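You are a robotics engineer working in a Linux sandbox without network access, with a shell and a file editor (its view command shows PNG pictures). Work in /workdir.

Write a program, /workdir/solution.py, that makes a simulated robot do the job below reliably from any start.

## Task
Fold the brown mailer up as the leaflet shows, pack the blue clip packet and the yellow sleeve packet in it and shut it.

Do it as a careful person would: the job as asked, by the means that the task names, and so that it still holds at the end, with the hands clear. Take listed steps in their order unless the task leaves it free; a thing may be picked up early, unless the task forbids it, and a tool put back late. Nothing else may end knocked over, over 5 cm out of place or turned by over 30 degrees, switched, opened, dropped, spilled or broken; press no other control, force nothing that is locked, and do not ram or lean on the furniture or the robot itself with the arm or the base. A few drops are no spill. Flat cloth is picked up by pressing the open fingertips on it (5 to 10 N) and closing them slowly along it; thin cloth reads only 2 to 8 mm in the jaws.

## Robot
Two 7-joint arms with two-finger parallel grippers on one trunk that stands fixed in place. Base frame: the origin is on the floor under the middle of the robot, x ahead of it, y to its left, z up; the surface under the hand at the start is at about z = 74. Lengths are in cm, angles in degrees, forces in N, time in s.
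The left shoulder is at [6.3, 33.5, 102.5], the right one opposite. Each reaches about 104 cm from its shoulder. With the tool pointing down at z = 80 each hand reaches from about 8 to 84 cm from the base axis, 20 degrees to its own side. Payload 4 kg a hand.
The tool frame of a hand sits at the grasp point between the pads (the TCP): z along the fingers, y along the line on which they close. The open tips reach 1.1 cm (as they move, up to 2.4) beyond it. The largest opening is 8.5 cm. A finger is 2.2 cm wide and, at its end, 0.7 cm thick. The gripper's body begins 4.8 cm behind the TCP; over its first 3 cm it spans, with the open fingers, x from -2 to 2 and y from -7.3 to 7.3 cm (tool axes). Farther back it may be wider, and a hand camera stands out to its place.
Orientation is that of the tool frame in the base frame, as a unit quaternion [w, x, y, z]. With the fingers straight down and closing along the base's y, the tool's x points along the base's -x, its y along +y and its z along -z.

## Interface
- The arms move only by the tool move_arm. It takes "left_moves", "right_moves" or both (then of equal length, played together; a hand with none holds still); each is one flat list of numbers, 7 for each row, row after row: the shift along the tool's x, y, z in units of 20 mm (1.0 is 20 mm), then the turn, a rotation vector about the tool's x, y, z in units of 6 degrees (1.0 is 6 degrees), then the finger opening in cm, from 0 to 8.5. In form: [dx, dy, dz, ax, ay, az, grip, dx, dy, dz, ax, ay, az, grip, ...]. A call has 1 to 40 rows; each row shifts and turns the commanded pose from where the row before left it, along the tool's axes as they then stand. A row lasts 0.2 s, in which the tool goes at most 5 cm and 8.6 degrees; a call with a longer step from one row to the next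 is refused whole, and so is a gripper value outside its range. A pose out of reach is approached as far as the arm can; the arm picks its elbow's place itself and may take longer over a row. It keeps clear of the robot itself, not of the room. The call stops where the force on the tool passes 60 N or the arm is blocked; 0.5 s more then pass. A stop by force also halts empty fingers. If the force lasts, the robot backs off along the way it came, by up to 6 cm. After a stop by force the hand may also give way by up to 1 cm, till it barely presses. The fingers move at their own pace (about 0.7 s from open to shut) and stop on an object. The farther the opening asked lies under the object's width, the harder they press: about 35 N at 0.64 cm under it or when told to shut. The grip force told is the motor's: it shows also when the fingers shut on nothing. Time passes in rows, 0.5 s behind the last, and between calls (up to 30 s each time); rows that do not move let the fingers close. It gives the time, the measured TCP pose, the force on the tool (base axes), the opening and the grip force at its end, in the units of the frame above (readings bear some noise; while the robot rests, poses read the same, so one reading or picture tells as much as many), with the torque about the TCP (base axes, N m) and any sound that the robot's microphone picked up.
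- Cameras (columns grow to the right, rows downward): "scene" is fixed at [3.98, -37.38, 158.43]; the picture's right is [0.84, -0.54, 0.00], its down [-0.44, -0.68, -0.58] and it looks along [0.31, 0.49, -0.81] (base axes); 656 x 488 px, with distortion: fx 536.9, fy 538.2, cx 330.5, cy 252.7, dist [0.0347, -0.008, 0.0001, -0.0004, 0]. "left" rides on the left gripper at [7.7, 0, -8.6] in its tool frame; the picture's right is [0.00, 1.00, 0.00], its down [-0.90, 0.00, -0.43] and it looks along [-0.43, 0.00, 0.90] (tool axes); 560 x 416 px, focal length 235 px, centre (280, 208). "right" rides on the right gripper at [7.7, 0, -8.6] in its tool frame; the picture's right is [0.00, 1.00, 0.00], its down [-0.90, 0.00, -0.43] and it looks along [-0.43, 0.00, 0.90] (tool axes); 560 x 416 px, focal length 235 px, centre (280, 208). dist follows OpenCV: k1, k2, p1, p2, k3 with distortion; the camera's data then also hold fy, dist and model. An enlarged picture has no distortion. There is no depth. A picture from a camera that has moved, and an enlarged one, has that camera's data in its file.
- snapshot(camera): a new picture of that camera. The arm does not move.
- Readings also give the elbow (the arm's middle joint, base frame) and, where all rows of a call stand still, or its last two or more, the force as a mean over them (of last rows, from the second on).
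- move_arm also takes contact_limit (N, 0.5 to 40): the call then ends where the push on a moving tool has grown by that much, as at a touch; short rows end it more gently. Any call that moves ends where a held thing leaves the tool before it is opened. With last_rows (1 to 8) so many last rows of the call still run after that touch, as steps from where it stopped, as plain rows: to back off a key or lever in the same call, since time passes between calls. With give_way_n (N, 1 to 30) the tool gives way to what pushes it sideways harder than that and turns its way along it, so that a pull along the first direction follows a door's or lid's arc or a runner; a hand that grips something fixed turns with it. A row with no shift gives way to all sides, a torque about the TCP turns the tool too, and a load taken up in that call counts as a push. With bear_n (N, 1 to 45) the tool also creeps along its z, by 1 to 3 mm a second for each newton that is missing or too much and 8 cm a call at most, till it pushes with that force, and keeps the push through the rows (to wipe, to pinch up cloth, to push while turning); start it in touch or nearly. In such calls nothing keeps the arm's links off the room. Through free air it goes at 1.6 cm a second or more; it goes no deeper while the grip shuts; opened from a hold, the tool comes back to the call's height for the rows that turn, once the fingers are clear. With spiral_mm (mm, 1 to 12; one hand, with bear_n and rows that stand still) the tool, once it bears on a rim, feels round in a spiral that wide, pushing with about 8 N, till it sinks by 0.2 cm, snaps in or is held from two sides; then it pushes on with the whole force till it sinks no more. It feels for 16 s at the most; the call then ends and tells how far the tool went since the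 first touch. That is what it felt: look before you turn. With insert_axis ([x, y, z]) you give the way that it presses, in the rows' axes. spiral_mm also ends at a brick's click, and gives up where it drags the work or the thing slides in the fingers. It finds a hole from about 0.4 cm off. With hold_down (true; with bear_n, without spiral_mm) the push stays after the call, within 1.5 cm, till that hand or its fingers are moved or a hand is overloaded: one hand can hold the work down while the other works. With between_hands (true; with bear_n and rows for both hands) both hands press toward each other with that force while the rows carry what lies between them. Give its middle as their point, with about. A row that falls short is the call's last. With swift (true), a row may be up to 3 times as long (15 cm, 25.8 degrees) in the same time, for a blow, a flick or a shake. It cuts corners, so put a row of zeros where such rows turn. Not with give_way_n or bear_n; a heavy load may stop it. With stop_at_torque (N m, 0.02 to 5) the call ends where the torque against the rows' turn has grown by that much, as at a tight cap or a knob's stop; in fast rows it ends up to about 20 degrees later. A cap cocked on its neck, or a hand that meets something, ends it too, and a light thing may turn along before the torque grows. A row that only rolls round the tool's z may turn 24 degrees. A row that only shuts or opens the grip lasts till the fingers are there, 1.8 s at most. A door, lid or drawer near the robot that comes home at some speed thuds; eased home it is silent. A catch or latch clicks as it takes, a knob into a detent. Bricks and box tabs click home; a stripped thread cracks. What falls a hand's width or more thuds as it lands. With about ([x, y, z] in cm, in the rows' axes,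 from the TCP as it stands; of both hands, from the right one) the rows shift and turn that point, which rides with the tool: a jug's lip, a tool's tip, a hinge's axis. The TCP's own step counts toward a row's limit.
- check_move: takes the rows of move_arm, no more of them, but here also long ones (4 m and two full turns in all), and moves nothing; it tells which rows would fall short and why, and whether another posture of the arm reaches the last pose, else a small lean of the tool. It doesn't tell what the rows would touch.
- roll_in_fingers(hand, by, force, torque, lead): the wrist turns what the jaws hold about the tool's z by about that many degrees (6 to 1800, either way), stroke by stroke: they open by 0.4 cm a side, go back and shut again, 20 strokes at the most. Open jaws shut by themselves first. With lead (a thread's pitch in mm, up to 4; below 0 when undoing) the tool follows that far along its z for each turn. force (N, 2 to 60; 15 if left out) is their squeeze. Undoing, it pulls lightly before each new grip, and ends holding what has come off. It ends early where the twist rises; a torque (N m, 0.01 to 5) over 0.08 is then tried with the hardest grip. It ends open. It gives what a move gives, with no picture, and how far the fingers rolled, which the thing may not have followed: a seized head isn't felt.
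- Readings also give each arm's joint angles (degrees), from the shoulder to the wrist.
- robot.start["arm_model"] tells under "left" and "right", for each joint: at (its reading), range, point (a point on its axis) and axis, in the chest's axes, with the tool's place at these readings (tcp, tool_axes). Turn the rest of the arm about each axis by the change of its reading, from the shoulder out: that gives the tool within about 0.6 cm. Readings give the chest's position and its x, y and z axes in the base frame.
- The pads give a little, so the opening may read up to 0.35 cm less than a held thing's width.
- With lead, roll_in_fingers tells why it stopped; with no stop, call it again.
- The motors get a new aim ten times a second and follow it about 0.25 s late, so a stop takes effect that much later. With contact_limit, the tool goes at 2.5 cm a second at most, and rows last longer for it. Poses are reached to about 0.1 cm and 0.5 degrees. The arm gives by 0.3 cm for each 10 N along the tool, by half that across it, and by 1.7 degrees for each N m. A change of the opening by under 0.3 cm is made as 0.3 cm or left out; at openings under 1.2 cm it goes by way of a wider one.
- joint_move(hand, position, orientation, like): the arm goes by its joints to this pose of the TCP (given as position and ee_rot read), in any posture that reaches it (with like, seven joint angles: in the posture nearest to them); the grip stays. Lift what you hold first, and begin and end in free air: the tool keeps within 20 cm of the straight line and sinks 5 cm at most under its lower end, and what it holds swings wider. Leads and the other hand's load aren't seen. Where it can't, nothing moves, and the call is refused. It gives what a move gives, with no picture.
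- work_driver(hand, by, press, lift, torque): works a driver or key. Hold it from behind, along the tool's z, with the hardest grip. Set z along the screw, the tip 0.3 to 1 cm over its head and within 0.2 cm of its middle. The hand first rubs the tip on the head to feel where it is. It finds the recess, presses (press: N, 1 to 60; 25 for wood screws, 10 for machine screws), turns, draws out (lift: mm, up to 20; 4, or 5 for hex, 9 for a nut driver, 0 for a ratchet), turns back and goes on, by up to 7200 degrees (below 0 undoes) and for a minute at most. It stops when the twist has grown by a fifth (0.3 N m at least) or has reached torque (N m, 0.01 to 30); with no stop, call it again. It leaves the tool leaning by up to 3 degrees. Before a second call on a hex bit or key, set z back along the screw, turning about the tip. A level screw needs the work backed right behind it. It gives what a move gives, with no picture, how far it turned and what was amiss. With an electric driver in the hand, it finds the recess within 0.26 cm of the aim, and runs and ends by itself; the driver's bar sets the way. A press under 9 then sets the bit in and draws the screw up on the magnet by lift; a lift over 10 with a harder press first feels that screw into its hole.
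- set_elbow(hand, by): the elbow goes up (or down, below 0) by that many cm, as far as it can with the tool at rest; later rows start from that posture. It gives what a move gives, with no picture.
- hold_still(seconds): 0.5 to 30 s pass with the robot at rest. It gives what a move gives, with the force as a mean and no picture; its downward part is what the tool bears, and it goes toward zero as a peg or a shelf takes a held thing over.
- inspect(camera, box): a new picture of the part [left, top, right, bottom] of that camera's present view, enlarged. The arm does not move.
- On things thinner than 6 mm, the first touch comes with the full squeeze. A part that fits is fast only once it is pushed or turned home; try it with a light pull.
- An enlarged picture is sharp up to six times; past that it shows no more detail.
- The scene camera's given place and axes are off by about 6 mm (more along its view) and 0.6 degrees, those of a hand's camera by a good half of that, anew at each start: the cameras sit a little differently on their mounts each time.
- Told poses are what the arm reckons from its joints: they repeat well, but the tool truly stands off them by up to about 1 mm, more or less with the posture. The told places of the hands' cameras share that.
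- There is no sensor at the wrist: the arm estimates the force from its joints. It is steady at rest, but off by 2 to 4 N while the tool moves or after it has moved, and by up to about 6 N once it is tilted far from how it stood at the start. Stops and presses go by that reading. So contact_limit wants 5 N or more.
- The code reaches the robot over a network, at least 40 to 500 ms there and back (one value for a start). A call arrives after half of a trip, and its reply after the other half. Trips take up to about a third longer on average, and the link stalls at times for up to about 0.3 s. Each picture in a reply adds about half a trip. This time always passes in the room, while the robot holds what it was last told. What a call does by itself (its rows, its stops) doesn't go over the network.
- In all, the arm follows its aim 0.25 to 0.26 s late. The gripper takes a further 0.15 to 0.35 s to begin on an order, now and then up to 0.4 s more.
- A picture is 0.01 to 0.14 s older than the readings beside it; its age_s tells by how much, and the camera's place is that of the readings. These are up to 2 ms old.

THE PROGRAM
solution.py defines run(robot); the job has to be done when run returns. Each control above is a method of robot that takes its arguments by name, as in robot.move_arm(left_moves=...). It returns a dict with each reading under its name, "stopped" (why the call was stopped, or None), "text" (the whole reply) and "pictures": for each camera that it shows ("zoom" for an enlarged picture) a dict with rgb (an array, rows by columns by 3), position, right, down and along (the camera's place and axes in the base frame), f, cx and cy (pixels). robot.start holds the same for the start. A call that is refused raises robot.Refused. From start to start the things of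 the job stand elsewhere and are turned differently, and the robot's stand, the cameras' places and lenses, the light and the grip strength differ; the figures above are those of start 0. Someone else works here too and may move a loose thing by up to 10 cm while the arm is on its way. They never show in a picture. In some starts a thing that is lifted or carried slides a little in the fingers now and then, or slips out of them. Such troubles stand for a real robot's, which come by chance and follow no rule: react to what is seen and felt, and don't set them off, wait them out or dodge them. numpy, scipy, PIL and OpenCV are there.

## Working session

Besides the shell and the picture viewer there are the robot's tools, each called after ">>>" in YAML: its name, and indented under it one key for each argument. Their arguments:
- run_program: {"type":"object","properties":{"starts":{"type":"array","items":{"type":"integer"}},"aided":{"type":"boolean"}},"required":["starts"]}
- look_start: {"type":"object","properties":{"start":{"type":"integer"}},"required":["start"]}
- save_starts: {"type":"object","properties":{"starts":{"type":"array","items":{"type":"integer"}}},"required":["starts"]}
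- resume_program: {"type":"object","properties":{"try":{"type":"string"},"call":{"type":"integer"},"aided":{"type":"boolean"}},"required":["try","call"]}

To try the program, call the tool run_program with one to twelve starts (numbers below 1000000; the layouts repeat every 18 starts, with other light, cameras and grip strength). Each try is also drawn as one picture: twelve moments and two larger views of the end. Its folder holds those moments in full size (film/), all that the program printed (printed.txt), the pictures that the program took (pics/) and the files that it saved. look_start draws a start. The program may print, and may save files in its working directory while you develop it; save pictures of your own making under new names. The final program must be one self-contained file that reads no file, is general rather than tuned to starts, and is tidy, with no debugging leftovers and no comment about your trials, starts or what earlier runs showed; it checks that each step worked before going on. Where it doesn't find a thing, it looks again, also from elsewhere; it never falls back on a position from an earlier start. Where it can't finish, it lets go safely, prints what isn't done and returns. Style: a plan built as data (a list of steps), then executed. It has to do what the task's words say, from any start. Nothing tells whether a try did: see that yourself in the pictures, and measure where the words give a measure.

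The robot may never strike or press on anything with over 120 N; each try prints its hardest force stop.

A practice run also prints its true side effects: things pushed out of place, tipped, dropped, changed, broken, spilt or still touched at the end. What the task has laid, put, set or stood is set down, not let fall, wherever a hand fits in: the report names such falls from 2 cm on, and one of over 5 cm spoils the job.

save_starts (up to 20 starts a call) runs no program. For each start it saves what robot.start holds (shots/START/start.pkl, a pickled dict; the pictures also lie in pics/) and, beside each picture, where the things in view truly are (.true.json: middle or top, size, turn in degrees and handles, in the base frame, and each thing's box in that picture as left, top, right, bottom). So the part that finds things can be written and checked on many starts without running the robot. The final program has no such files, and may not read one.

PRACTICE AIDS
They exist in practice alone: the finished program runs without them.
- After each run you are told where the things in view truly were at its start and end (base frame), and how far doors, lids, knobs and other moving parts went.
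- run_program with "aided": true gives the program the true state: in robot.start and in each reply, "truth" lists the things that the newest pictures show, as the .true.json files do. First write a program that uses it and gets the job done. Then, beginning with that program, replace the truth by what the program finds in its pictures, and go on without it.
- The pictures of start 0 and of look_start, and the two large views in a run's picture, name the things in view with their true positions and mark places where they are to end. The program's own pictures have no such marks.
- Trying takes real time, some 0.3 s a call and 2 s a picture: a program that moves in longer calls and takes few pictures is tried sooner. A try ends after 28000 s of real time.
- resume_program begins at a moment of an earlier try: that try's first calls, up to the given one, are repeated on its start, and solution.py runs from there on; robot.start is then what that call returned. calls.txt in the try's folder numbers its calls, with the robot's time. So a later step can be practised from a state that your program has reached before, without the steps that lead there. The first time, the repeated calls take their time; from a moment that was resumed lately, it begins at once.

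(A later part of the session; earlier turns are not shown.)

```bash
cd /workdir; cat src/1_geometry* src/2_card* src/3_hands* src/4_eyes*
```

```text
"""Folds a flat mailer blank into a box, packs the two packets in it and shuts it.

Lengths are in cm, angles in degrees, forces in N. Work on the mailer is laid out in its own frame:
the origin is on the table under the middle of its base, u points to the lid, v to the left, z up.
"""
import re
from collections import namedtuple
from functools import partial

import cv2
import numpy as np
from scipy.spatial.transform import Rotation

X, Y, Z = np.eye(3)
TABLE = 74.0
SIDES = {'left': 1, 'right': -1}


class Mishap(Exception):
    """A step cannot go on as it was planned."""


# ---------------------------------------------------------------------------------------------------
# Geometry

def cos(angle):
    return np.cos(np.radians(angle))


def sin(angle):
    return np.sin(np.radians(angle))


def unit(vector):
    return np.asarray(vector, float) / np.linalg.norm(vector)


def wrapped(angle, period=360):
    return (angle + period / 2) % period - period / 2


def rot(axis, angle):
    """The matrix of a turn about a unit axis."""
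    x, y, z = axis
    cross = np.array([[0, -z, y], [z, 0, -x], [-y, x, 0]])
    return np.eye(3) + sin(angle) * cross + (1 - cos(angle)) * cross @ cross


def turn_between(first, second):
    """The rotation vector that takes one set of axes to another, in the axes of the first."""
    return np.degrees(Rotation.from_matrix(first.T @ second).as_rotvec())


def blend(first, second, share):
    return first @ Rotation.from_rotvec(np.radians(turn_between(first, second)) * share).as_matrix()


def lean(azimuth, tilt):
    """The direction that leans from the vertical toward an azimuth."""
    return np.array([sin(tilt) * cos(azimuth), sin(tilt) * sin(azimuth), cos(tilt)])


def slope(angle):
    """The direction that rises from u, seen from the mailer's right side."""
    return np.array([cos(angle), 0, sin(angle)])


def aim(to_wrist, to_camera):
    """Tool axes, from the direction of the wrist and the side that the camera is on."""
    z = -unit(to_wrist)
    x = unit(to_camera - z * (z @ to_camera))
    return np.column_stack([x, np.cross(z, x), z])


def overhang(grip):
    """How far the fingertips stand beyond the TCP at an opening."""
    return np.sqrt(5.75 ** 2 - (grip / 2 - 0.57) ** 2) - 3.32


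class Pose:
    """The point midway between the fingertips, the tool's axes and the opening."""

    def __init__(self, tip, axes, grip=0.0):
        self.tip, self.axes, self.grip = np.array(tip, float), axes, float(grip)

    @property
    def tcp(self):
        return self.tip - self.axes[:, 2] * overhang(self.grip)

    @property
    def wrist(self):
        return self.tcp - self.axes[:, 2] * 31

    def moved(self, u, v, z):
        return Pose(self.tip + [u, v, z], self.axes, self.grip)

    def raised(self, height):
        return self.moved(0, 0, height)

    def backed(self, distance):
        return self.moved(*(-distance * self.axes[:, 2]))

    def opened(self, grip):
        return Pose(self.tip, self.axes, grip)

    def toward(self, other, share):
        return Pose(self.tip + (other.tip - self.tip) * share, blend(self.axes, other.axes, share),
                    self.grip + (other.grip - self.grip) * share)


class Frame:
    """A place and heading on a level surface."""

    def __init__(self, x=0.0, y=0.0, yaw=0.0, z=TABLE):
        self.x, self.y, self.yaw, self.z = x, y, yaw, z

    @property
    def origin(self):
        return np.array([self.x, self.y, self.z])

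    @property
    def axes(self):
        return rot(Z, self.yaw)

    def to_base(self, points):
        return np.asarray(points) @ self.axes.T + self.origin

    def from_base(self, points):
        return (points - self.origin) @ self.axes

    def pose_to_base(self, pose):
        return Pose(self.to_base(pose.tip), self.axes @ pose.axes, pose.grip)

    def pose_from_base(self, pose):
        return Pose(self.from_base(pose.tip), self.axes.T @ pose.axes, pose.grip)

    def toward(self, other, share):
        return Frame(self.x + (other.x - self.x) * share, self.y + (other.y - self.y) * share,
                     self.yaw + (other.yaw - self.yaw) * share, self.z)

    def copy(self):
        return Frame(self.x, self.y, self.yaw, self.z)

    def distance(self, other):
        return np.hypot(self.x - other.x, self.y - other.y)


BASE = Frame(z=0.0)


# ---------------------------------------------------------------------------------------------------
# The things of the job

CARD = 0.28
Panel = namedtuple('Panel', 'parent hinge axis outline')
Box = namedtuple('Box', 'length width height')
PACKETS = {'blue': Box(8.2, 5.0, 1.7), 'yellow': Box(7.8, 4.6, 1.7)}
BOARD = Box(15.0, 22.0, 1.4)


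def blank_panels():
    """The panels of the flat blank, each after the one that it hangs on."""
    def across(half):
        return half + [(u, -v) for u, v in half[::-1]]

    def along(half):
        return half + [(-u, v) for u, v in half[::-1]]

    notch = [(-11.05 + 1.05 * cos(a), 1.05 * sin(a)) for a in (90, 60, 30, 5)]
    corner = [(23.95 + 2.3 * sin(a), 4.9 + 2.3 * cos(a)) for a in (0, 22, 45, 68, 90)]
    ear = [(5.46, 8.48), (5.46, 12.85), (5.85, 13.22), (9.2, 13.22), (10.65, 10.75), (10.85, 8.48)]
    wing = [(11.4, 7.7), (11.55, 8.6), (12, 9.6), (12.85, 10.6), (14, 11.6), (15.5, 12.62),
            (18.65, 12.62), (20.35, 7.7)]
    panels = {
        'base': Panel(None, None, None, across([(-5.16, 8.83), (5.16, 8.83)])),
        'front': Panel('base', (-5.16, 0), Y, across([(-5.16, 8.5), (-11.05, 8.5)] + notch)),
        'back': Panel('base', (5.16, 0), -Y, across([(5.16, 8.5), (11.06, 8.5)])),
        'lid': Panel('back', (11.06, 0), -Y, across([(11.06, 7.7), (21.02, 7.7)])),
        'flap': Panel('lid', (21.02, 0), -Y, across([(21.02, 7.2)] + corner)),
    }
    for side, sign in SIDES.items():
        for name, parent, outline in (
                ('front ear', 'front', [(-u, v) for u, v in ear]),
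                ('back ear', 'back', ear),
                ('wing', 'lid', wing),
                ('outer', 'base', along([(5.28, 8.83), (5.28, 14.74)])),
                ('top', f'{side} outer', along([(4.87, 14.74), (4.87, 15.41)])),
                ('inner', f'{side} top', along([(4.85, 15.41), (4.58, 21.12), (0.95, 21.12), (0.8, 21.42)]))):
            panels[f'{side} {name}'] = Panel(parent, (0, sign * outline[0][1]), sign * X,
                                             [(u, sign * v) for u, v in outline])
    return panels


PANELS = blank_panels()
CREASES = [name for name in PANELS if name != 'base']


def folded(angles):
    """Each panel's turn and shift from the flat blank, for the given angles of the creases."""
    places = {'base': (np.eye(3), np.zeros(3))}
    for name in CREASES:
        panel = PANELS[name]
        axes, shift = places[panel.parent]
        hinge = np.array([*panel.hinge, CARD / 2])
        fold = rot(panel.axis, angles.get(name, 0))
        places[name] = (axes @ fold, axes @ (hinge - fold @ hinge) + shift)
    return places


def outside(panel, angles, u, v):
    """Where a point of the blank's underside has gone, and the normal there."""
    axes, shift = folded(angles)[panel]
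    return axes @ [u, v, 0] + shift, -axes[:, 2]


class Mailer(Frame):
    """Where the mailer lies and how far each crease is folded."""

    def __init__(self):
        super().__init__()
        self.angles = dict.fromkeys(CREASES, 0.0)

    def put_at(self, frame):
        self.x, self.y, self.yaw = frame.x, frame.y, frame.yaw

    @property
    def lid_hinge(self):
        return np.array([5.16, 0, CARD / 2]) + 5.9 * slope(self.angles['back'])

    @property
    def lid_slope(self):
        return self.angles['back'] + self.angles['lid']


# ---------------------------------------------------------------------------------------------------
# The hands

OPEN = 8.5
FINGER_WIDTH, FINGER_END = 2.2, 0.7
CAMERA_PLACE = np.array([7.7, 0, -8.6])
SHOULDERS = {side: np.array([6.3, 33.5 * sign, 102.5]) for side, sign in SIDES.items()}
ELBOW_OUT = {'left': [-70, 32, -82, 110, 2, 60, -5], 'right': [-20, 38, -70, 94, 12, 50, 140]}


class Slip(Mishap):
    """What was held has left the fingers."""


class Link:
    """Calls the robot and keeps its latest readings."""

    def __init__(self, robot):
        self.robot = robot
        self.readings = dict(robot.start)

    def call(self, control, **arguments):
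        try:
            reply = getattr(self.robot, control)(**arguments)
        except self.robot.Refused as refusal:
            raise Mishap(f'{control} was refused: {refusal}') from refusal
        self.readings.update(reply)
        return reply


class Hand:
    """One arm. Poses are given in the mailer's frame unless another frame is named."""

    def __init__(self, link, name, mailer):
        self.link, self.name, self.sign, self.mailer = link, name, SIDES[name], mailer
        self.target = self.measured()

    def reading(self, what):
        return self.link.readings[f'{self.name}_{what}']

    def measured(self):
        w, x, y, z = self.reading('ee_rot')
        axes = Rotation.from_quat([x, y, z, w]).as_matrix()
        grip = np.clip(self.reading('grip_width'), 0, OPEN)
        return Pose(self.reading('position') + axes[:, 2] * overhang(grip), axes, grip)

    def settle(self):
        """Takes the measured pose as the one that the next rows start from."""
        now, grip = self.measured(), self.target.grip
        self.target = Pose(now.tcp + now.axes[:, 2] * overhang(grip), now.axes, grip)

    @property
    def pose(self):
        return self.mailer.pose_from_base(self.target)

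    def go(self, *poses, frame=None, step=4.2, turn=8.2, wait=0, carrying=False, **options):
        """Moves through poses in rows of at most `step` and `turn`. Tells whether it met a contact limit."""
        path = self._path([(frame or self.mailer).pose_to_base(pose) for pose in poses], step, turn)
        path += path[-1:] * wait
        while path:
            reply = self.link.call('move_arm', **{f'{self.name}_moves': self._rows(path[:40])}, **options)
            why = reply['stopped']
            if why and 'left the tool' in why:
                row = int(re.search(r'row (\d+)', why).group(1))
                self.target = path[row - 1]
                self.settle()
                if carrying:
                    raise Slip(f'the {self.name} hand lost what it held')
                path = self._path(path[row - 1:], step, turn)
                continue
            self.target, path = path[:40][-1], path[40:]
            short = np.linalg.norm(self.measured().tcp - self.target.tcp) > 2.5
            if why or short or 'bear_n' in options:
                self.settle()
            if why and 'contact_limit' in options:
                return True
            if why or short and 'bear_n' not in options:
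                raise Mishap(f'the {self.name} hand stopped: {why or "it fell short"}')
        return False

    def _path(self, poses, step, turn):
        path, last = [], self.target
        for pose in poses:
            need = max(np.linalg.norm(pose.tcp - last.tcp) / step, np.linalg.norm(pose.tip - last.tip) / step,
                       np.linalg.norm(turn_between(last.axes, pose.axes)) / turn,
                       abs(pose.grip - last.grip) / 2.2)
            count = max(1, int(np.ceil(need - 1e-6)))
            path += [last.toward(pose, (i + 1) / count) for i in range(count)]
            last = pose
        return path

    def _rows(self, path):
        rows, last = [], self.target
        for pose in path:
            rows += [*last.axes.T @ (pose.tcp - last.tcp) / 2, *turn_between(last.axes, pose.axes) / 6,
                     np.clip(pose.grip, 0, OPEN)]
            last = pose
        return [float(number) for number in rows]

    def press(self, direction, force, rows, **options):
        self.go(self.pose, wait=rows, bear_n=force, insert_axis=list(self.pose.axes.T @ direction), **options)

    @property
    def elbow_swing(self):
        """How far the elbow has swung from above the arm toward its own side."""
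        shoulder = SHOULDERS[self.name]
        arm, elbow = unit(self.measured().wrist - shoulder), self.reading('elbow') - shoulder
        up = unit(Z - arm * arm[2])
        return self.sign * np.degrees(np.arctan2(elbow @ np.cross(up, arm), elbow @ up))

    def swing_to(self, pose):
        """Goes to a pose of the base frame by the joints, with the elbow out to its own side."""
        x, y, z, w = Rotation.from_matrix(pose.axes).as_quat()
        self.link.call('joint_move', hand=self.name, position=list(pose.tcp), orientation=[w, x, y, z],
                       like=ELBOW_OUT[self.name])
        self.target = self.measured()


def placing(point, at, axes, grip=0.0):
    """The pose that has a point of the tool (counted from the fingertips) at a place."""
    return Pose(at - axes @ point, axes, grip)


def touching(point, normal, axes, grip=0.0, finger=0):
    """The pose that has the shut fingertips, or the tip of one finger (+1 or -1), on a face."""
    span = finger * (grip / 2 + np.array([0, FINGER_END])) if finger else (-FINGER_END, FINGER_END)
    corners = np.array([(x * FINGER_WIDTH / 2, y, 0) for x in (-1, 1) for y in span])
    middle = corners.mean(0)
    clearance = (-(corners - middle) @ axes.T @ normal).max()
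    return placing(middle, point + normal * clearance, axes, grip)


def viewpoint(eye, target, to_camera):
    """The pose whose camera, at `eye`, has the target in the part of its view that the fingers leave clear."""
    axes = aim(np.subtract(eye, target), to_camera) @ rot(Y, 10)
    return Pose(eye + axes @ (overhang(OPEN) * Z - CAMERA_PLACE), axes, OPEN)


def strain(side, wrist, margin=0.0):
    """How far places of a wrist lie outside the room in which its arm works well."""
    reach = np.linalg.norm(wrist - SHOULDERS[side], axis=-1)
    other = SHOULDERS['left' if side == 'right' else 'right']
    apart = np.linalg.norm((wrist - other)[..., :2], axis=-1)
    return sum(np.maximum(0, excess + margin)
               for excess in (29 - reach, reach - 68, 21 - apart, 5 - wrist[..., 0]))


class Eyes:
    def __init__(self, link, hands, mailer):
        self.link, self.hands, self.mailer = link, hands, mailer
```

```bash
cd /workdir; cat src/5_place* src/6_job*  src/8_plan*
```

```text
# ---------------------------------------------------------------------------------------------------
# Where on the table to work

Room = namedtuple('Room', 'footprint depth wrists later', defaults=((),))


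def rim(outlines):
    """Points along closed outlines, a few cm apart."""
    points = []
    for outline in outlines:
        for first, second in zip(outline, outline[1:] + outline[:1]):
            count = int(np.hypot(*np.subtract(second, first)) / 2.5) + 1
            points += list(np.linspace(first, second, count, endpoint=False))
    return np.column_stack([points, np.zeros(len(points))])


def rectangle(u, v):
    return [(u, v), (-u, v), (-u, -v), (u, -v)]


def on_both_sides(wrists):
    return {side: np.array(wrists) * [1, sign, 1] for side, sign in SIDES.items()}


FLAT = rim([panel.outline for panel in PANELS.values()])

# For each stage: the table that it covers, its extent along u, the far places of the wrists, and the later
# stages that the same place should suit if it can.
ROOM_FOR_LID = Room(rim([rectangle(7, 12)]), (-8.0, 18.0), {
    'left': np.array([(13, 40, 18), (0, 18, 38)]),
    'right': np.array([(13, -40, 18), (0, -2, 48), (0, 0, 42)])})
ROOM_FOR_SIDES = Room(rim([rectangle(5.3, 24)]), (-8.0, 17.0), on_both_sides(
    [(-13.5, 39, 19), (13.5, 39, 19), (0, 8, 40), (0, 42, 28)]), [ROOM_FOR_LID])
ROOM_FOR_BACK = Room(rim([rectangle(5.3, 21.5)]), (-8.0, 21.0), {
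    'left': np.array([(26, 41, 20), (24, 32, 24), (19, 14, 35)]),
    'right': np.array([(-10, 0, 33)])}, [ROOM_FOR_SIDES, ROOM_FOR_LID])
ROOM_FOR_FRONT = Room(FLAT, (-11.0, 26.3), {
    'left': np.array([(6, 0, 33), (16, 0, 32)]),
    'right': np.array([(-10, 0, 33), (-24, 0, 32), (-12, 0, 42)])})


class Site:
    """The free table: the strip between its edge and the leaflet that the flat blank took up, less the board."""

    def __init__(self):
        self.near, self.far = np.inf, -np.inf
        self.board = None

    def include(self, blank):
        x = blank.to_base(FLAT)[:, 0]
        self.near, self.far = min(self.near, x.min()), max(self.far, x.max())

    def gap_to_board(self, points):
        beyond = np.abs(self.board.from_base(points)[:, :2]) - [BOARD.length / 2, BOARD.width / 2]
        return (np.linalg.norm(np.maximum(beyond, 0), axis=1) + np.minimum(beyond.max(1), 0)).min()

    def hindrance(self, room, frame, margin=0.0):
        """By how many cm in all the room falls short if the mailer lies at this place."""
        front, back = frame.to_base([(u, 0, 0) for u in room.depth])[:, 0]
        total = 3 * max(0, 0.5 + margin - self.gap_to_board(frame.to_base(room.footprint)))
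        total += 2 * max(0, self.near + margin / 4 - front) + 2 * max(0, back - self.far + margin / 4)
        for side, wrists in room.wrists.items():
            wrists = frame.to_base(wrists)
            total += strain(side, wrists, margin).max() + max(0, wrists[:, 0].max() + margin - self.far - 2)
        return total

    def best_place(self, room, now):
        def cost(frame):
            return (self.hindrance(room, frame, margin=2.0) + 0.02 * frame.distance(now) + 0.03 * abs(frame.yaw - 6)
                    + 0.2 * sum(self.hindrance(later, frame, margin=1.0) for later in room.later))

        places = [Frame(x, y, yaw) for x in np.arange(self.near + 8, self.far - 14, 1.5)
                  for y in np.arange(6, 32, 2.0) for yaw in range(-6, 27, 4)]
        return min(places, key=cost)

    def suits(self, room, now):
        here = self.hindrance(room, now)
        return here < 0.5 or here < self.hindrance(room, self.best_place(room, now)) + 1.5

    def route(self, room, now, goal):
        """Places on the way to the goal, bowed to the left as far as it takes to pass the board."""
        shares = np.linspace(0, 1, 9)[1:]
        ends = min(self.gap_to_board(frame.to_base(room.footprint)) for frame in (now, goal))
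        for bow in range(8):
            route = [now.toward(goal, share) for share in shares]
            for frame, share in zip(route, shares):
                frame.y += bow * sin(180 * share)
            if min(self.gap_to_board(frame.to_base(room.footprint)) for frame in route) > min(ends, 1) - 0.3:
                break
        return route


# ---------------------------------------------------------------------------------------------------
# The job's state, and the moves that several steps share

class Job:
    def __init__(self, robot):
        self.link = Link(robot)
        self.mailer = Mailer()
        self.hands = {side: Hand(self.link, side, self.mailer) for side in SIDES}
        self.left, self.right = self.hands['left'], self.hands['right']
        self.eyes = Eyes(self.link, self.hands, self.mailer)
        self.site = Site()
        self.packets = {}
        self.achieved = set()

    def other(self, hand):
        return self.right if hand is self.left else self.left

    def lookout(self, hand):
        """The pose in the base frame, above and beside the mailer, from which a hand's camera watches it."""
        frame = Frame(self.mailer.x, self.mailer.y, np.clip(self.mailer.yaw, -5, 15))
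        poses = [frame.pose_to_base(viewpoint((5 * hand.sign - 1 + du, (23 + dv) * hand.sign, 34), (3, 0, 5),
                                              hand.sign * X))
                 for du, dv in ((0, 0), (-5, 0), (5, 0), (-10, 0), (-10, 4))]
        return min(poses, key=lambda pose: strain(hand.name, pose.wrist))

    def rest(self, *hands):
        for hand in hands:
            hand.go(self.lookout(hand), frame=BASE, wait=1)
            hand.settle()
            if not 20 < hand.elbow_swing < 70:
                hand.swing_to(self.lookout(hand))

    def withdraw(self):
        """Lets go of the card and takes both hands back the way they point, the one that bears less first."""
        for hand in sorted(self.hands.values(), key=lambda hand: hand.reading('force')[2]):
            try:
                hand.settle()
                if hand.pose.tip[2] < 22:
                    if hand.reading('grip_width') > 0.15:
                        hand.go(hand.pose.opened(min(OPEN, hand.reading('grip_width') + 1.5)), wait=2)
                    clear = hand.pose.backed(10)
                    hand.go(clear, clear.raised(max(0, 22 - clear.tip[2])), step=2)
                    hand.settle()
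                self.rest(hand)
            except Mishap as mishap:
                print(f'While drawing back: {mishap}')

    def confirm(self, hand):
        """Looks with a hand's camera; the mailer has to be about where the step took it to be."""
        before = self.mailer.copy()
        self.eyes.track([hand])
        if self.mailer.distance(before) > 1.5 or abs(self.mailer.yaw - before.yaw) > 5:
            raise Mishap('the mailer has moved')


def bear_on(hand, u, v, axes, force, grip=OPEN, swerve=0.0, height=9.0):
    """Presses a flat panel to the table and keeps it pressed. `swerve` keeps the way down clear of a wall."""
    pose = touching(np.array([u, v, CARD + 0.3]), Z, axes).opened(grip)
    hand.go(pose.moved(swerve, 0, height), pose.moved(swerve, 0, 0.3), pose, step=4.2 if height > 5 else 1.2)
    hand.press(-Z, force, 2, hold_down=True)


def pin(job, hand, *where, **how):
    bear_on(hand, *where, **how)
    job.confirm(job.other(hand))


def unpin(job, hand, swerve=0.0):
    hand.go(hand.pose.raised(2.2), wait=1)
    hand.settle()
    hand.go(hand.pose.moved(swerve, 0, 0), hand.pose.moved(swerve, 0, 11))
    job.rest(hand)


def pry(hand, edge, outward, lead, axes, grip, rise, depth, end, yaw=8, tilt=45, dig=0.35):
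    """Gets a fingertip under the free edge of a flat panel.

    One finger runs into the edge and lifts it by friction; the hand then swings the other one under it.
    `lead` is +1 if the first finger is the left one, seen from the panel. `end` is how far in and how
    high the tips finish.
    """
    along = np.cross(Z, outward) * lead
    half = grip / 2 + FINGER_END
    first = np.array([-np.sign(axes[:, 0] @ outward) * FINGER_WIDTH / 2, np.sign(axes[:, 1] @ along) * half, 0])
    second = first * [1, -1, 1]
    roll = np.degrees(np.arcsin((rise - 0.15) / (2 * half)))

    def turned(swing, rolled, leaned):
        return rot(np.cross(Z, outward), leaned) @ rot(Z, swing * lead) @ rot(outward, rolled * lead) @ axes

    def by_first(inward, height, rolled):
        return placing(first, edge - outward * inward + Z * height + along * half, turned(yaw, rolled, 0), grip)

    def by_second(inward, height, rolled, leaned, swing=-yaw):
        return placing(second, edge - outward * inward + Z * height - along * half * cos(roll),
                       turned(swing, rolled, leaned), grip)

    hand.go(by_first(-0.9, 6, 0), by_first(-0.9, 1.5, 0), wait=1)
    hand.settle()
    hand.go(by_first(-0.9, 0.4, 0), by_first(-0.7, -dig, 0), step=1)
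    hand.go(by_first(depth, -dig, 0), by_first(depth, -dig, 0), by_first(depth, rise * 0.4, roll * 0.4),
            by_first(depth + 0.1, rise, roll), step=0.6, turn=5)
    hand.go(by_second(depth + 0.1, 0.15, roll, 0), turn=5)
    hand.go(by_second(depth + 0.3, 0.85, roll / 2, tilt / 3), by_second(depth * 0.6 + 0.9, 1.45, 0, tilt * 2 / 3),
            step=0.6, turn=4)
    hand.go(by_second(*end, 0, tilt, 0), step=0.8, turn=5)


# ---------------------------------------------------------------------------------------------------
# The plan

# A step's `needs` are steps that are seen to again before each of its tries.
Step = namedtuple('Step', 'name act done creases needs tries', defaults=((), (), 3))


def achieved(what):
    return lambda job: what in job.achieved


def folded_to(ranges):
    return lambda job: all(low <= job.mailer.angles[crease] <= high for crease, (low, high) in ranges.items())


def folding(name, act, ranges, also=(), needs=()):
    """A step that is done once the creases are seen within their ranges."""
    return Step(name, act, folded_to(ranges), (*ranges, *also), needs)


def placing_for(what, room, act=move_mailer, tries=3):
    return Step(f'make room for {what}', partial(act, room=room), lambda job: job.site.suits(room, job.mailer),
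                tries=tries)


def build_plan():
    walls_upright = folding('set the walls upright', right_walls, {'front': (84, 96), 'back': (84, 96)})
    room_for_sides = placing_for('the sides', ROOM_FOR_SIDES)
    room_for_lid = placing_for('the lid', ROOM_FOR_LID)
    plan = [
        Step('find the blank', find_blank, achieved('blank')),
        Step('find the packets', find_board, achieved('board')),
        placing_for('the front wall', ROOM_FOR_FRONT, slide_blank, tries=6),
        Step('adjust the cameras', calibrate, achieved('cameras')),
        folding('raise the front wall', raise_front, {'front': (72, 100), 'back': (25, 100)}),
        folding('raise the back wall', raise_back, {'back': (76, 100)}, ['lid'],
                [placing_for('the back wall', ROOM_FOR_BACK)]),
    ]
    plan += [folding(f'fold the {side} ears in', partial(fold_ears, side=side),
                     {f'{side} {wall} ear': (80, 125) for wall in ('front', 'back')}, needs=[room_for_sides])
             for side in SIDES]
    plan += [folding(f'roll the {side} side in', partial(roll_side, side=side),
                     {f'{side} outer': (84, 96), f'{side} top': (70, 110), f'{side} inner': (70, 110)}, needs=needs)
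             for side, needs in (('right', [room_for_sides, walls_upright]), ('left', [room_for_sides]))]
    plan += [
        folding('fold the left wing', partial(fold_wing, side='left'), {'left wing': (90, 125)}, ['lid'],
                [room_for_lid]),
        folding('fold the flap', fold_flap, {'flap': (40, 80)}, ['lid'], [room_for_lid]),
        folding('fold the right wing', partial(fold_wing, side='right'), {'right wing': (90, 125)}, ['lid'],
                [room_for_lid]),
    ]
    plan += [Step(f'pack the {colour} packet', partial(pack, colour=colour), achieved(colour), needs=[room_for_lid],
                  tries=5) for colour in PACKETS]
    plan += [folding('shut the lid', shut, {'lid': (86, 100)}, ['flap'], [room_for_lid])]
    return plan


def carry_out(job, step):
    """Does a step until the cameras show it done. Tells whether they do."""
    for _ in range(step.tries):
        if step.done(job):
            return True
        for need in step.needs:
            carry_out(job, need)
        try:
            step.act(job)
        except Mishap as mishap:
            print(f'Could not {step.name} this time: {mishap}')
            job.withdraw()
        job.eyes.track(job.hands.values(), step.creases)
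    return step.done(job)


def run(robot):
    job, plan = Job(robot), build_plan()
    for index, step in enumerate(plan):
        try:
            done = carry_out(job, step)
        except Mishap as mishap:
            print(f'Could not {step.name}: {mishap}')
            done = False
        if not done:
            job.withdraw()
            print('Not done: ' + '; '.join(left.name for left in plan[index:]))
            return
    print('The mailer is folded, packed and shut.')
```

```bash
cd /workdir; cat src/7_steps*
```

```text
# ---------------------------------------------------------------------------------------------------
# The steps

def find_blank(job):
    job.eyes.search()
    for hand in job.hands.values():
        hand.swing_to(job.lookout(hand))
    job.rest(job.left, job.right)
    job.site.include(job.mailer)
    job.achieved.add('blank')


def find_board(job):
    job.site.board, job.packets = job.eyes.survey_board()
    job.rest(job.right)
    job.achieved.add('board')


def slide_blank(job, room):
    """Drags the flat blank by two fingertips. It lags in a turn, so the hand turns farther."""
    hand, mailer = job.right, job.mailer
    job.site.include(mailer)
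    route = job.site.route(room, mailer, job.site.best_place(room, mailer))
    pose = Pose((0, -17.8, CARD), aim(Z, Y), 6.8)
    hand.go(pose.raised(7), pose.raised(0.3))
    hand.press(-Z, 12, 2)
    tip, lag = hand.pose.tip, np.clip(0.7 * (route[-1].yaw - mailer.yaw), -30, 30)
    hand.go(*[frame.pose_to_base(Pose(tip, rot(Z, lag * (i + 1) / len(route)) @ pose.axes, pose.grip))
              for i, frame in enumerate(route)], frame=BASE, step=1.2, turn=4, bear_n=12)
    mailer.put_at(route[-1])
    hand.go(hand.pose.raised(8))
    job.rest(hand, job.left)


def calibrate(job):
    job.eyes.calibrate(job.rest)
    job.achieved.add('cameras')


def raise_front(job):
    """A crease springs back by nearly half, so the wall is folded almost flat onto the base.

    The lid has no edge to be lifted by. With the back wall pinned, the front edge therefore first takes the
    base up, which leaves the lid standing off the table once the base is flat again.
    """
    hand, holder, mailer = job.right, job.left, job.mailer
    tilt = next((t for t in (45, 40, 35, 30)
                 if not strain('right', mailer.to_base([-8.5, 0, 2.6] + 33.4 * lean(180, t)))), 28)

    def behind(angle):
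        axes = aim(lean(180, min(tilt, np.interp(angle, (90, 150), (42, 28)))), -X)
        return touching(*outside('front', {'front': angle}, -9.7, 0), axes).opened(6)

    def under_base(angle):
        point = 5.16 * X + 14.2 * slope(180 - angle)
        return touching(point, slope(270 - angle), aim(lean(180, tilt), -X)).opened(6)

    def get_behind():
        hand.go(aside)
        if mailer.angles['front'] < 40:
            pry(hand, np.array([-11.05, 0, 0]), -X, -1, aim(Z, -X), 6, 1.1, 1.3, (2.6, 2.6), tilt=tilt)
        else:
            hand.go(behind(35).raised(10), behind(35))

    aside = Pose((-13, -16, 16), aim(lean(-120, 15), -X), 6)
    on_base = (2.9, 0, aim(lean(0, 5), X), 33)
    if mailer.angles['back'] < 25:
        pin(job, holder, 8.3, 0, aim(lean(0, 14), X), 30)
        get_behind()
        hand.go(*map(under_base, range(15, 95, 11)), step=2, wait=3)
        hand.go(*map(under_base, range(80, 10, -15)), behind(35), step=2.5)
        holder.go(holder.pose.raised(4.5))
        holder.settle()
        bear_on(holder, *on_base, height=4.5)
        mailer.angles['back'] = 43
    else:
        pin(job, holder, *on_base)
        get_behind()
    hand.go(*map(behind, (60, 75, 90, 105, 120, 135, 145, 155)), step=1.5)
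    hand.press(slope(-70), 24, 12)
    hand.go(*map(behind, (150, 140, 120, 100, 80, 70)), behind(70).moved(-4, 0, 8), step=1.5)
    hand.settle()
    hand.go(aside)
    mailer.angles.update({'front': 88, 'left front ear': -37, 'right front ear': -37})
    job.rest(hand)
    unpin(job, holder)


def raise_back(job):
    """Gets under the lid from the side, walks down to the back wall and folds that almost flat."""
    hand, mailer = job.left, job.mailer
    low, middle, high = aim([0.41, 0.8, 0.45], slope(140)), aim([0.45, 0.65, 0.62], Z), aim([0.42, 0.35, 0.83], X)

    def behind(back, lid, u, v):
        axes = (blend(low, middle, np.clip((back - 60) / 20, 0, 1)) if back < 80
                else blend(middle, high, min(1, (back - 80) / 25)))
        return touching(*outside('lid' if u > 11.06 else 'back', {'back': back, 'lid': lid}, u, v), axes)

    pin(job, job.right, -2.3, 0, aim(lean(180, 14), -X), 35, swerve=1.2)
    under = behind(min(50, mailer.angles['back'] - 12), min(0, mailer.angles['lid'] + 10), 15.5, 5.8)
    hand.go(under.moved(2, 11, 12), under.moved(2, 11, 1), under)
    hand.go(behind(60, 6, 15.5, 5.8), behind(80, 5, 15, 5.2), behind(95, 0, 14.5, 4.2), behind(105, -3, 12.5, 3.2),
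            step=2)
    hand.go(*[behind(angle, 0, 9.4, v) for angle, v in ((110, 3), (120, 2), (135, 1), (150, 1))], step=1.5)
    hand.press(slope(-110), 34, 28)
    last = behind(110, 0, 9.4, 1)
    hand.go(behind(140, 0, 9.4, 1), behind(120, 0, 9.4, 1), last.moved(4, 0, 5), last.moved(8, 5, 13),
            last.moved(8, 17, 14), step=1.5)
    hand.settle()
    mailer.angles.update({'back': 87, 'lid': -33, 'front': 82, 'left back ear': -37, 'right back ear': -37})
    job.rest(hand)
    unpin(job, job.right, swerve=1.2)


def move_mailer(job, room):
    """Slides the mailer along by its front wall."""
    hand, mailer = job.right, job.mailer
    route = job.site.route(room, mailer, job.site.best_place(room, mailer))
    pose = Pose((-5.16 - 3.5 * cos(mailer.angles['front']), -3, 2.6), aim(Z, Y), 4.5)
    hand.go(pose.raised(9), pose)
    hand.go(pose.opened(0), wait=2)
    hand.go(*[frame.pose_to_base(pose.opened(0)) for frame in route], frame=BASE, step=1.5, turn=3, wait=1)
    mailer.put_at(route[-1])
    hand.go(pose, pose, pose, pose.raised(9))
    job.rest(hand, job.left)


def fold_ear(job, hand, end):
    """Folds the ear at the front (-1) or back (+1) flat against its wall."""
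    side = hand.sign
    wall = 'back' if end > 0 else 'front'
    ear = f'{hand.name} {wall} ear'

    def axes_at(angle):
        return aim(lean(side * (90 + end * np.interp(angle, (0, 90, 165), (-5, 0, 15))), 58), Z)

    def behind(angle):
        along = np.array([-end * sin(angle), side * cos(angle), 0])
        normal = np.array([end * cos(angle), side * sin(angle), 0])
        return touching(np.array([end * 5.16, side * 8.48, 1.6]) + 3.6 * along + normal * CARD / 2, normal,
                        axes_at(angle))

    beside = Pose((end * 11, side * 10.6, 1.7), axes_at(0))
    hand.go(beside.moved(0, side * 7, 6), beside.moved(0, side * 5, 1.5), beside)
    hand.go(*map(behind, (*range(0, 172, 15), 172)), step=1.2, wait=2)
    job.link.call('hold_still', seconds=5)
    hand.go(*map(behind, (150, 130, 110, 90, 75)), behind(75).moved(0, side * 6, 5), step=1.5)
    job.mailer.angles[ear] = 95


def pin_side(job, hand):
    pin(job, hand, 0, hand.sign * 15.5, aim(Z, hand.sign * X), 30)


def fold_ears(job, side):
    hand = job.hands[side]
    pin_side(job, job.other(hand))
    hand.go(Pose((0, hand.sign * 20, 12), aim(lean(hand.sign * 90, 58), Z)))
    for end, wall in ((1, 'back'), (-1, 'front')):
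        if not ear_is_in(job.mailer, f'{side} {wall} ear'):
            fold_ear(job, hand, end)
    job.rest(hand)
    unpin(job, job.other(hand))


def ear_is_in(mailer, ear):
    return mailer.angles[ear] > 80


def right_walls(job):
    """Pushes a wall that leans outward against its stop, so that it springs back to the top of its range."""
    hand, mailer = job.left, job.mailer
    pin(job, job.right, -0.5, 0.8, aim(lean(180, 4), -X), 33, grip=6.5)
    hand.go(Pose((0, 20, 12), aim(lean(90, 58), Z)))
    for end, wall in ((-1, 'front'), (1, 'back')):
        axes = aim(lean(90 - end * 5, 64), Z)

        def behind(angle, v):
            return touching(np.array([end * (5.3 + 3.2 * cos(angle)), v, 3.2]), end * X, axes)

        hand.go(behind(45, 17).raised(6), behind(45, 11).raised(0.5), behind(45, 6.8))
        hand.go(behind(98, 6.8), step=0.5, wait=2)
        hand.go(behind(50, 6.8), behind(50, 11).raised(0.5), behind(50, 17).raised(7), step=2)
        mailer.angles[wall] = 89
    job.rest(hand)
    unpin(job, job.right)


def roll_side(job, side):
    """Raises an outer wall, rolls the inner wall over the ears and presses its tab into the slot."""
    hand = job.hands[side]
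    holder, sign = job.other(hand), hand.sign

    def on_inner(outer, top, both, depth):
        angles = {f'{side} outer': outer, f'{side} top': top, f'{side} inner': both - top}
        return outside(f'{side} inner', angles, 0, sign * (15.41 + depth))

    def astride(tilt):
        return rot(Y, -8 if sign > 0 else 0) @ aim(lean(sign * 90, tilt), sign * X)

    def over(top, both, depth, tilt, grip=None):
        """One finger is on the inner wall; the other one keeps the outer wall upright."""
        point, normal = on_inner(90, top, both, depth)
        return touching(point, normal, astride(tilt), grip or (9.0 - sign * point[1]) / cos(tilt), finger=1)

    pin(job, holder, 0, -sign * 4.5, aim(lean(-sign * 90, 10), lean(90 - 20 * (sign > 0), 90)), 35, grip=0)
    outer, top, inner = (job.mailer.angles[f'{side} {part}'] for part in ('outer', 'top', 'inner'))
    if top + inner > 55:
        pushing = [touching(*outside(f'{side} outer', {f'{side} outer': angle}, 0, sign * 13.3), astride(45), OPEN,
                            finger=-1) for angle in (max(30, outer - 12), 60, 75, 90)]
        hand.go(pushing[0].backed(9), pushing[0])
        hand.go(*pushing[1:], over(55, 90, 3.9, 20, 5.2), step=1)
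    else:
        lifting = aim(lean(sign * 90, 45), Y)
        path = [touching(*on_inner(angle, 8, 15, 3.9), lifting).opened(5 if angle < 60 else 0)
                for angle in (25, 40, 55, 70, 85)]
        hand.go(Pose((0, sign * 23, 12), aim(Z, Y), 5))
        if outer + top + inner < 35:
            pry(hand, np.array([0, sign * 21.12, 0]), sign * Y, sign, aim(Z, Y), 5, 1.1, 1.4, (2.4, 2.6), tilt=40)
        else:
            hand.go(path[0].backed(8), path[0].moved(0, sign * 2, -1))
        hand.go(*path, touching(*on_inner(90, 10, 20, 3.9), astride(45)), step=2)
        hand.go(over(24, 40, 3.9, 38, 2.5), over(40, 65, 3.9, 28, 5.2), over(55, 90, 3.9, 20, 5.2), step=1.5)
    for stage in ((65, 110, 3.7, 16), (80, 118, 2.2, 16), (94, 122, 1.0, 16), (92, 140, 1.8, 12),
                  (90, 148, 3.3, 5), (90, 152, 5, 0), (88, 162, 5, 0), (78, 170, 5, 0), (70, 178, 5, 0)):
        hand.go(over(*stage), step=0.5, wait=1)
    squeeze = hand.pose
    hand.go(squeeze.opened(0.6), wait=3)
    hand.go(squeeze.opened(1.3), wait=3)
    hand.go(squeeze.opened(3), wait=3)
    on_top = Pose((0, sign * 8.4, 6.5), astride(0))
    hand.go(squeeze.opened(3).raised(7), on_top.raised(2), wait=2)
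    hand.settle()
    hand.go(on_top)
    hand.press(-Z, 30, 5)
    hand.go(hand.pose.raised(5), hand.pose.moved(0, sign * 10, 9))
    hand.settle()
    job.mailer.angles.update({f'{side} outer': 90, f'{side} top': 93, f'{side} inner': 86, 'front': 90, 'back': 90,
                              f'{side} front ear': 90, f'{side} back ear': 90})
    job.rest(hand)
    unpin(job, holder)


def grasp_right_wall(job):
    pose = Pose((-1.55, -8.5, 2.8), aim(lean(180, 10), -X), 4.5)
    job.right.go(pose.backed(9.5), pose)
    job.right.go(pose.opened(0), wait=2)
    job.confirm(job.left)


def release_right_wall(job):
    pose = job.right.pose.opened(4.5)
    job.right.go(pose, pose, pose, pose.backed(9))
    job.rest(job.right)


def pin_left_wall(job):
    """Bears on the top of the left wall, which keeps the hand clear of the lid."""
    pose = placing(-X * FINGER_WIDTH / 2, np.array([0, 8.45, 6.35]), aim(lean(90, 16), Y), 7)
    job.left.go(pose.moved(0, 2, 7), pose.raised(1.5), wait=1)
    job.left.settle()
    job.left.go(pose.raised(0.2))
    job.left.press(-Z, 35, 2, hold_down=True)
    job.confirm(job.right)


def fold_wing(job, side):
    """One finger sweeps the wing round; both then squeeze it against the lid."""
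    hand, mailer = job.hands[side], job.mailer
    sign = hand.sign
    if side == 'left':
        grasp_right_wall(job)
    else:
        pin_left_wall(job)
    hinge, rest = mailer.lid_hinge, mailer.lid_slope

    def jaws(swing, out, front, rear):
        """`front` and `rear` are how far the fingers stand before the lid, which has swung along."""
        lid = rest + swing
        grip = max(0, front - FINGER_END - rear)
        tip = hinge + 3.6 * slope(lid) + (front - FINGER_END - grip / 2) * slope(lid + 90) + sign * (7.7 + out) * Y
        return Pose(tip, aim(sign * Y * cos(16) + slope(lid) * sin(16), slope(lid)), grip)

    behind = jaws(0, 3, -1.3, 0)
    hand.go(Pose((6, sign * 22, 15), aim(lean(sign * 90, 60), slope(rest))), behind.backed(6), behind, wait=1)
    hand.settle()
    hand.go(*[jaws(swing, 3.3 * cos(wing) + 0.4 * sin(wing), 3.3 * sin(wing) - 0.14, -1.8 - swing * 0.06)
              for wing, swing in ((0, 0), (15, 8), (30, 14), (45, 18), (60, 18), (75, 14))],
            jaws(8, 0.3, 3.4, -2.2), jaws(0, -1.4, 3.4, -1.5), jaws(0, -3.1, 3.2, -1), jaws(0, -3.2, 1.5, -0.15),
            step=0.6, turn=3, wait=2)
    job.link.call('hold_still', seconds=6)
    hand.go(jaws(0, -3.1, 3.2, -1), jaws(0, -1.4, 4.2, -1.5), jaws(0, 0.3, 4.4, -1.5), jaws(0, 2.8, 4.4, -1.5),
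            jaws(0, 9, 4.4, -1.5).raised(3), step=1)
    mailer.angles[f'{side} wing'] = 102
    job.rest(hand)
    if side == 'left':
        release_right_wall(job)
    else:
        unpin(job, job.left)


def fold_flap(job):
    """Pinches the flap from the side and rolls the wrist."""
    hand, mailer = job.right, job.mailer
    pin_left_wall(job)
    hinge, lid, now = mailer.lid_hinge, mailer.lid_slope, mailer.angles['flap']

    def on_flap(angle, out, grip):
        along = slope(lid + angle)
        return Pose(hinge + 9.96 * slope(lid) + 3 * along - out * Y, aim(along * sin(14) - Y * cos(14), along), grip)

    hand.go(Pose((6, -22, 20), aim(lean(-90, 60), slope(lid)), 4), on_flap(now, 15, 4), on_flap(now, 4.2, 4), wait=1)
    hand.settle()
    hand.go(on_flap(now, 4.2, 0), wait=2)
    hand.go(*[on_flap(angle, 4.2, 0) for angle in (30, 60, 85, 106) if angle > now], wait=2)
    hand.go(on_flap(85, 4.2, 0), on_flap(62, 4.2, 0))
    hand.go(*[on_flap(62, 4.2, 3.5)] * 3, on_flap(62, 16, 3.5))
    mailer.angles['flap'] = 52
    job.rest(hand)
    unpin(job, job.left)


def grasp_packet(job, colour, tilt):
    """Takes a packet across its width, once a look from just above has shown that it still lies there."""
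    hand, size = job.right, PACKETS[colour]
    grasp = Pose((0, 0, 0.35 + sin(tilt)), aim(lean(0, tilt), X), size.width + 2.6)
    packet = job.packets[colour]
    for _ in range(4):
        packet.yaw = 150 + wrapped(packet.yaw - 150, 180)
        hand.go(grasp.raised(7), frame=packet, wait=1)
        hand.settle()
        before, packet = packet, job.eyes.find_packet(colour, hand, packet)
        job.packets[colour] = packet
        packet.yaw = before.yaw + wrapped(packet.yaw - before.yaw, 180)
        if packet.distance(before) < 1.5 and abs(packet.yaw - before.yaw) < 8:
            break
    else:
        raise Mishap(f'the {colour} packet does not lie still')
    hand.go(grasp.raised(3), grasp, frame=packet, step=2)
    held = grasp.opened(size.width - 0.6)
    hand.go(held, frame=packet, wait=4)
    if abs(hand.reading('grip_width') - size.width) > 0.5:
        raise Mishap(f'the {colour} packet is not in the fingers')
    return packet.pose_to_base(held)


def set_down(hand, pose):
    """Lowers a held packet to where it should meet its support, and lets go if it does meet it there."""
    hand.go(pose.raised(0.9), step=1.5, carrying=True)
    hand.go(pose.raised(-0.5), step=0.4, contact_limit=6, carrying=True)
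    loose = hand.pose.opened(hand.reading('grip_width') + 1.4)
    hand.go(loose, wait=3)
    hand.go(loose.backed(3), loose.backed(9))


def pack(job, colour):
    """Carries a packet low to the tray and brings it in from the front, clear of the wings and the lid."""
    hand, mailer = job.right, job.mailer
    tilt = np.clip((mailer.lid_slope - 58) / 3, 0, 9)
    taken = mailer.pose_from_base(grasp_packet(job, colour, tilt))
    floor = CARD + sum(PACKETS[other].height for other in PACKETS if other in job.achieved)

    def at(u, v, height):
        return Pose((u, v, height + 0.35 + sin(tilt)), aim(lean(180, tilt), -X), taken.grip)

    hand.go(taken.raised(2.6), step=1.5, carrying=True)
    hand.go(at(-4.5, -15, 4), at(-4.5, -14, 7.6), at(-4.5, -3, 7.6), at(0, 0, 7.6), step=2.5, carrying=True)
    set_down(hand, at(0, 0, floor))
    job.rest(hand)
    job.achieved.add(colour)


def shut(job):
    """Swings the lid over by its flap, tucks the flap in behind the front wall and presses the lid home."""
    hand, mailer = job.right, job.mailer
    pin_left_wall(job)
    hinge = mailer.lid_hinge - 0.5 * Y

    def axes_at(angle, aside):
        return aim(slope(angle) * cos(aside) - Y * sin(aside), Y)

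    def on_flap(lid, flap):
        normal = slope(lid + flap - 90)
        return hinge + 9.96 * slope(lid) + 3.25 * slope(lid + flap) + normal * CARD / 2, normal

    def pushing(lid, flap, aside):
        return touching(*on_flap(lid, flap), axes_at(100, aside), 4.6, finger=-1)

    def spanning(lid, flap, tool):
        """One fingertip bends the flap while the other one rests on the lid."""
        point, normal = on_flap(lid, flap)[0], slope(lid - 90)
        grip = (0.2 - (point - hinge) @ normal) / (slope(tool - 90) @ normal)
        return placing(-Y * grip / 2, point, axes_at(tool, 3), grip)

    def on_lid(lid, along, tool, grip):
        return placing(Y * grip / 2, hinge + along * slope(lid) + 0.2 * slope(lid - 90), axes_at(tool, 3), grip)

    lid, flap = mailer.lid_slope, mailer.angles['flap']
    behind = pushing(lid, flap, 20).moved(*1.5 * on_flap(lid, flap)[1])
    hand.go(Pose((5, -12, 26), behind.axes, behind.grip), behind.raised(5), behind, wait=1)
    hand.settle()
    hand.go(*[pushing(*stage) for stage in ((60, 62, 20), (80, 70, 18), (100, 72, 15), (118, 74, 10), (130, 82, 5))
              if stage[0] > lid], step=1, turn=5)
    for stage in ((133, 100, 101), (133, 121, 104), (142, 120, 108), (150, 117, 112), (157, 112, 113)):
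        hand.go(spanning(*stage), step=0.7, turn=4)
    for stage in ((158, 5.8, 108, 6), (163, 6.2, 97, 8), (172, 6.5, 90, OPEN), (184, 6.5, 86, OPEN)):
        hand.go(on_lid(*stage), step=1, turn=5)
    job.link.call('hold_still', seconds=10)
    hand.go(hand.pose.raised(1), step=0.5)
    hand.go(hand.pose.raised(9))
    mailer.angles.update(lid=91, flap=88)
    job.rest(hand)
    unpin(job, job.left)
```

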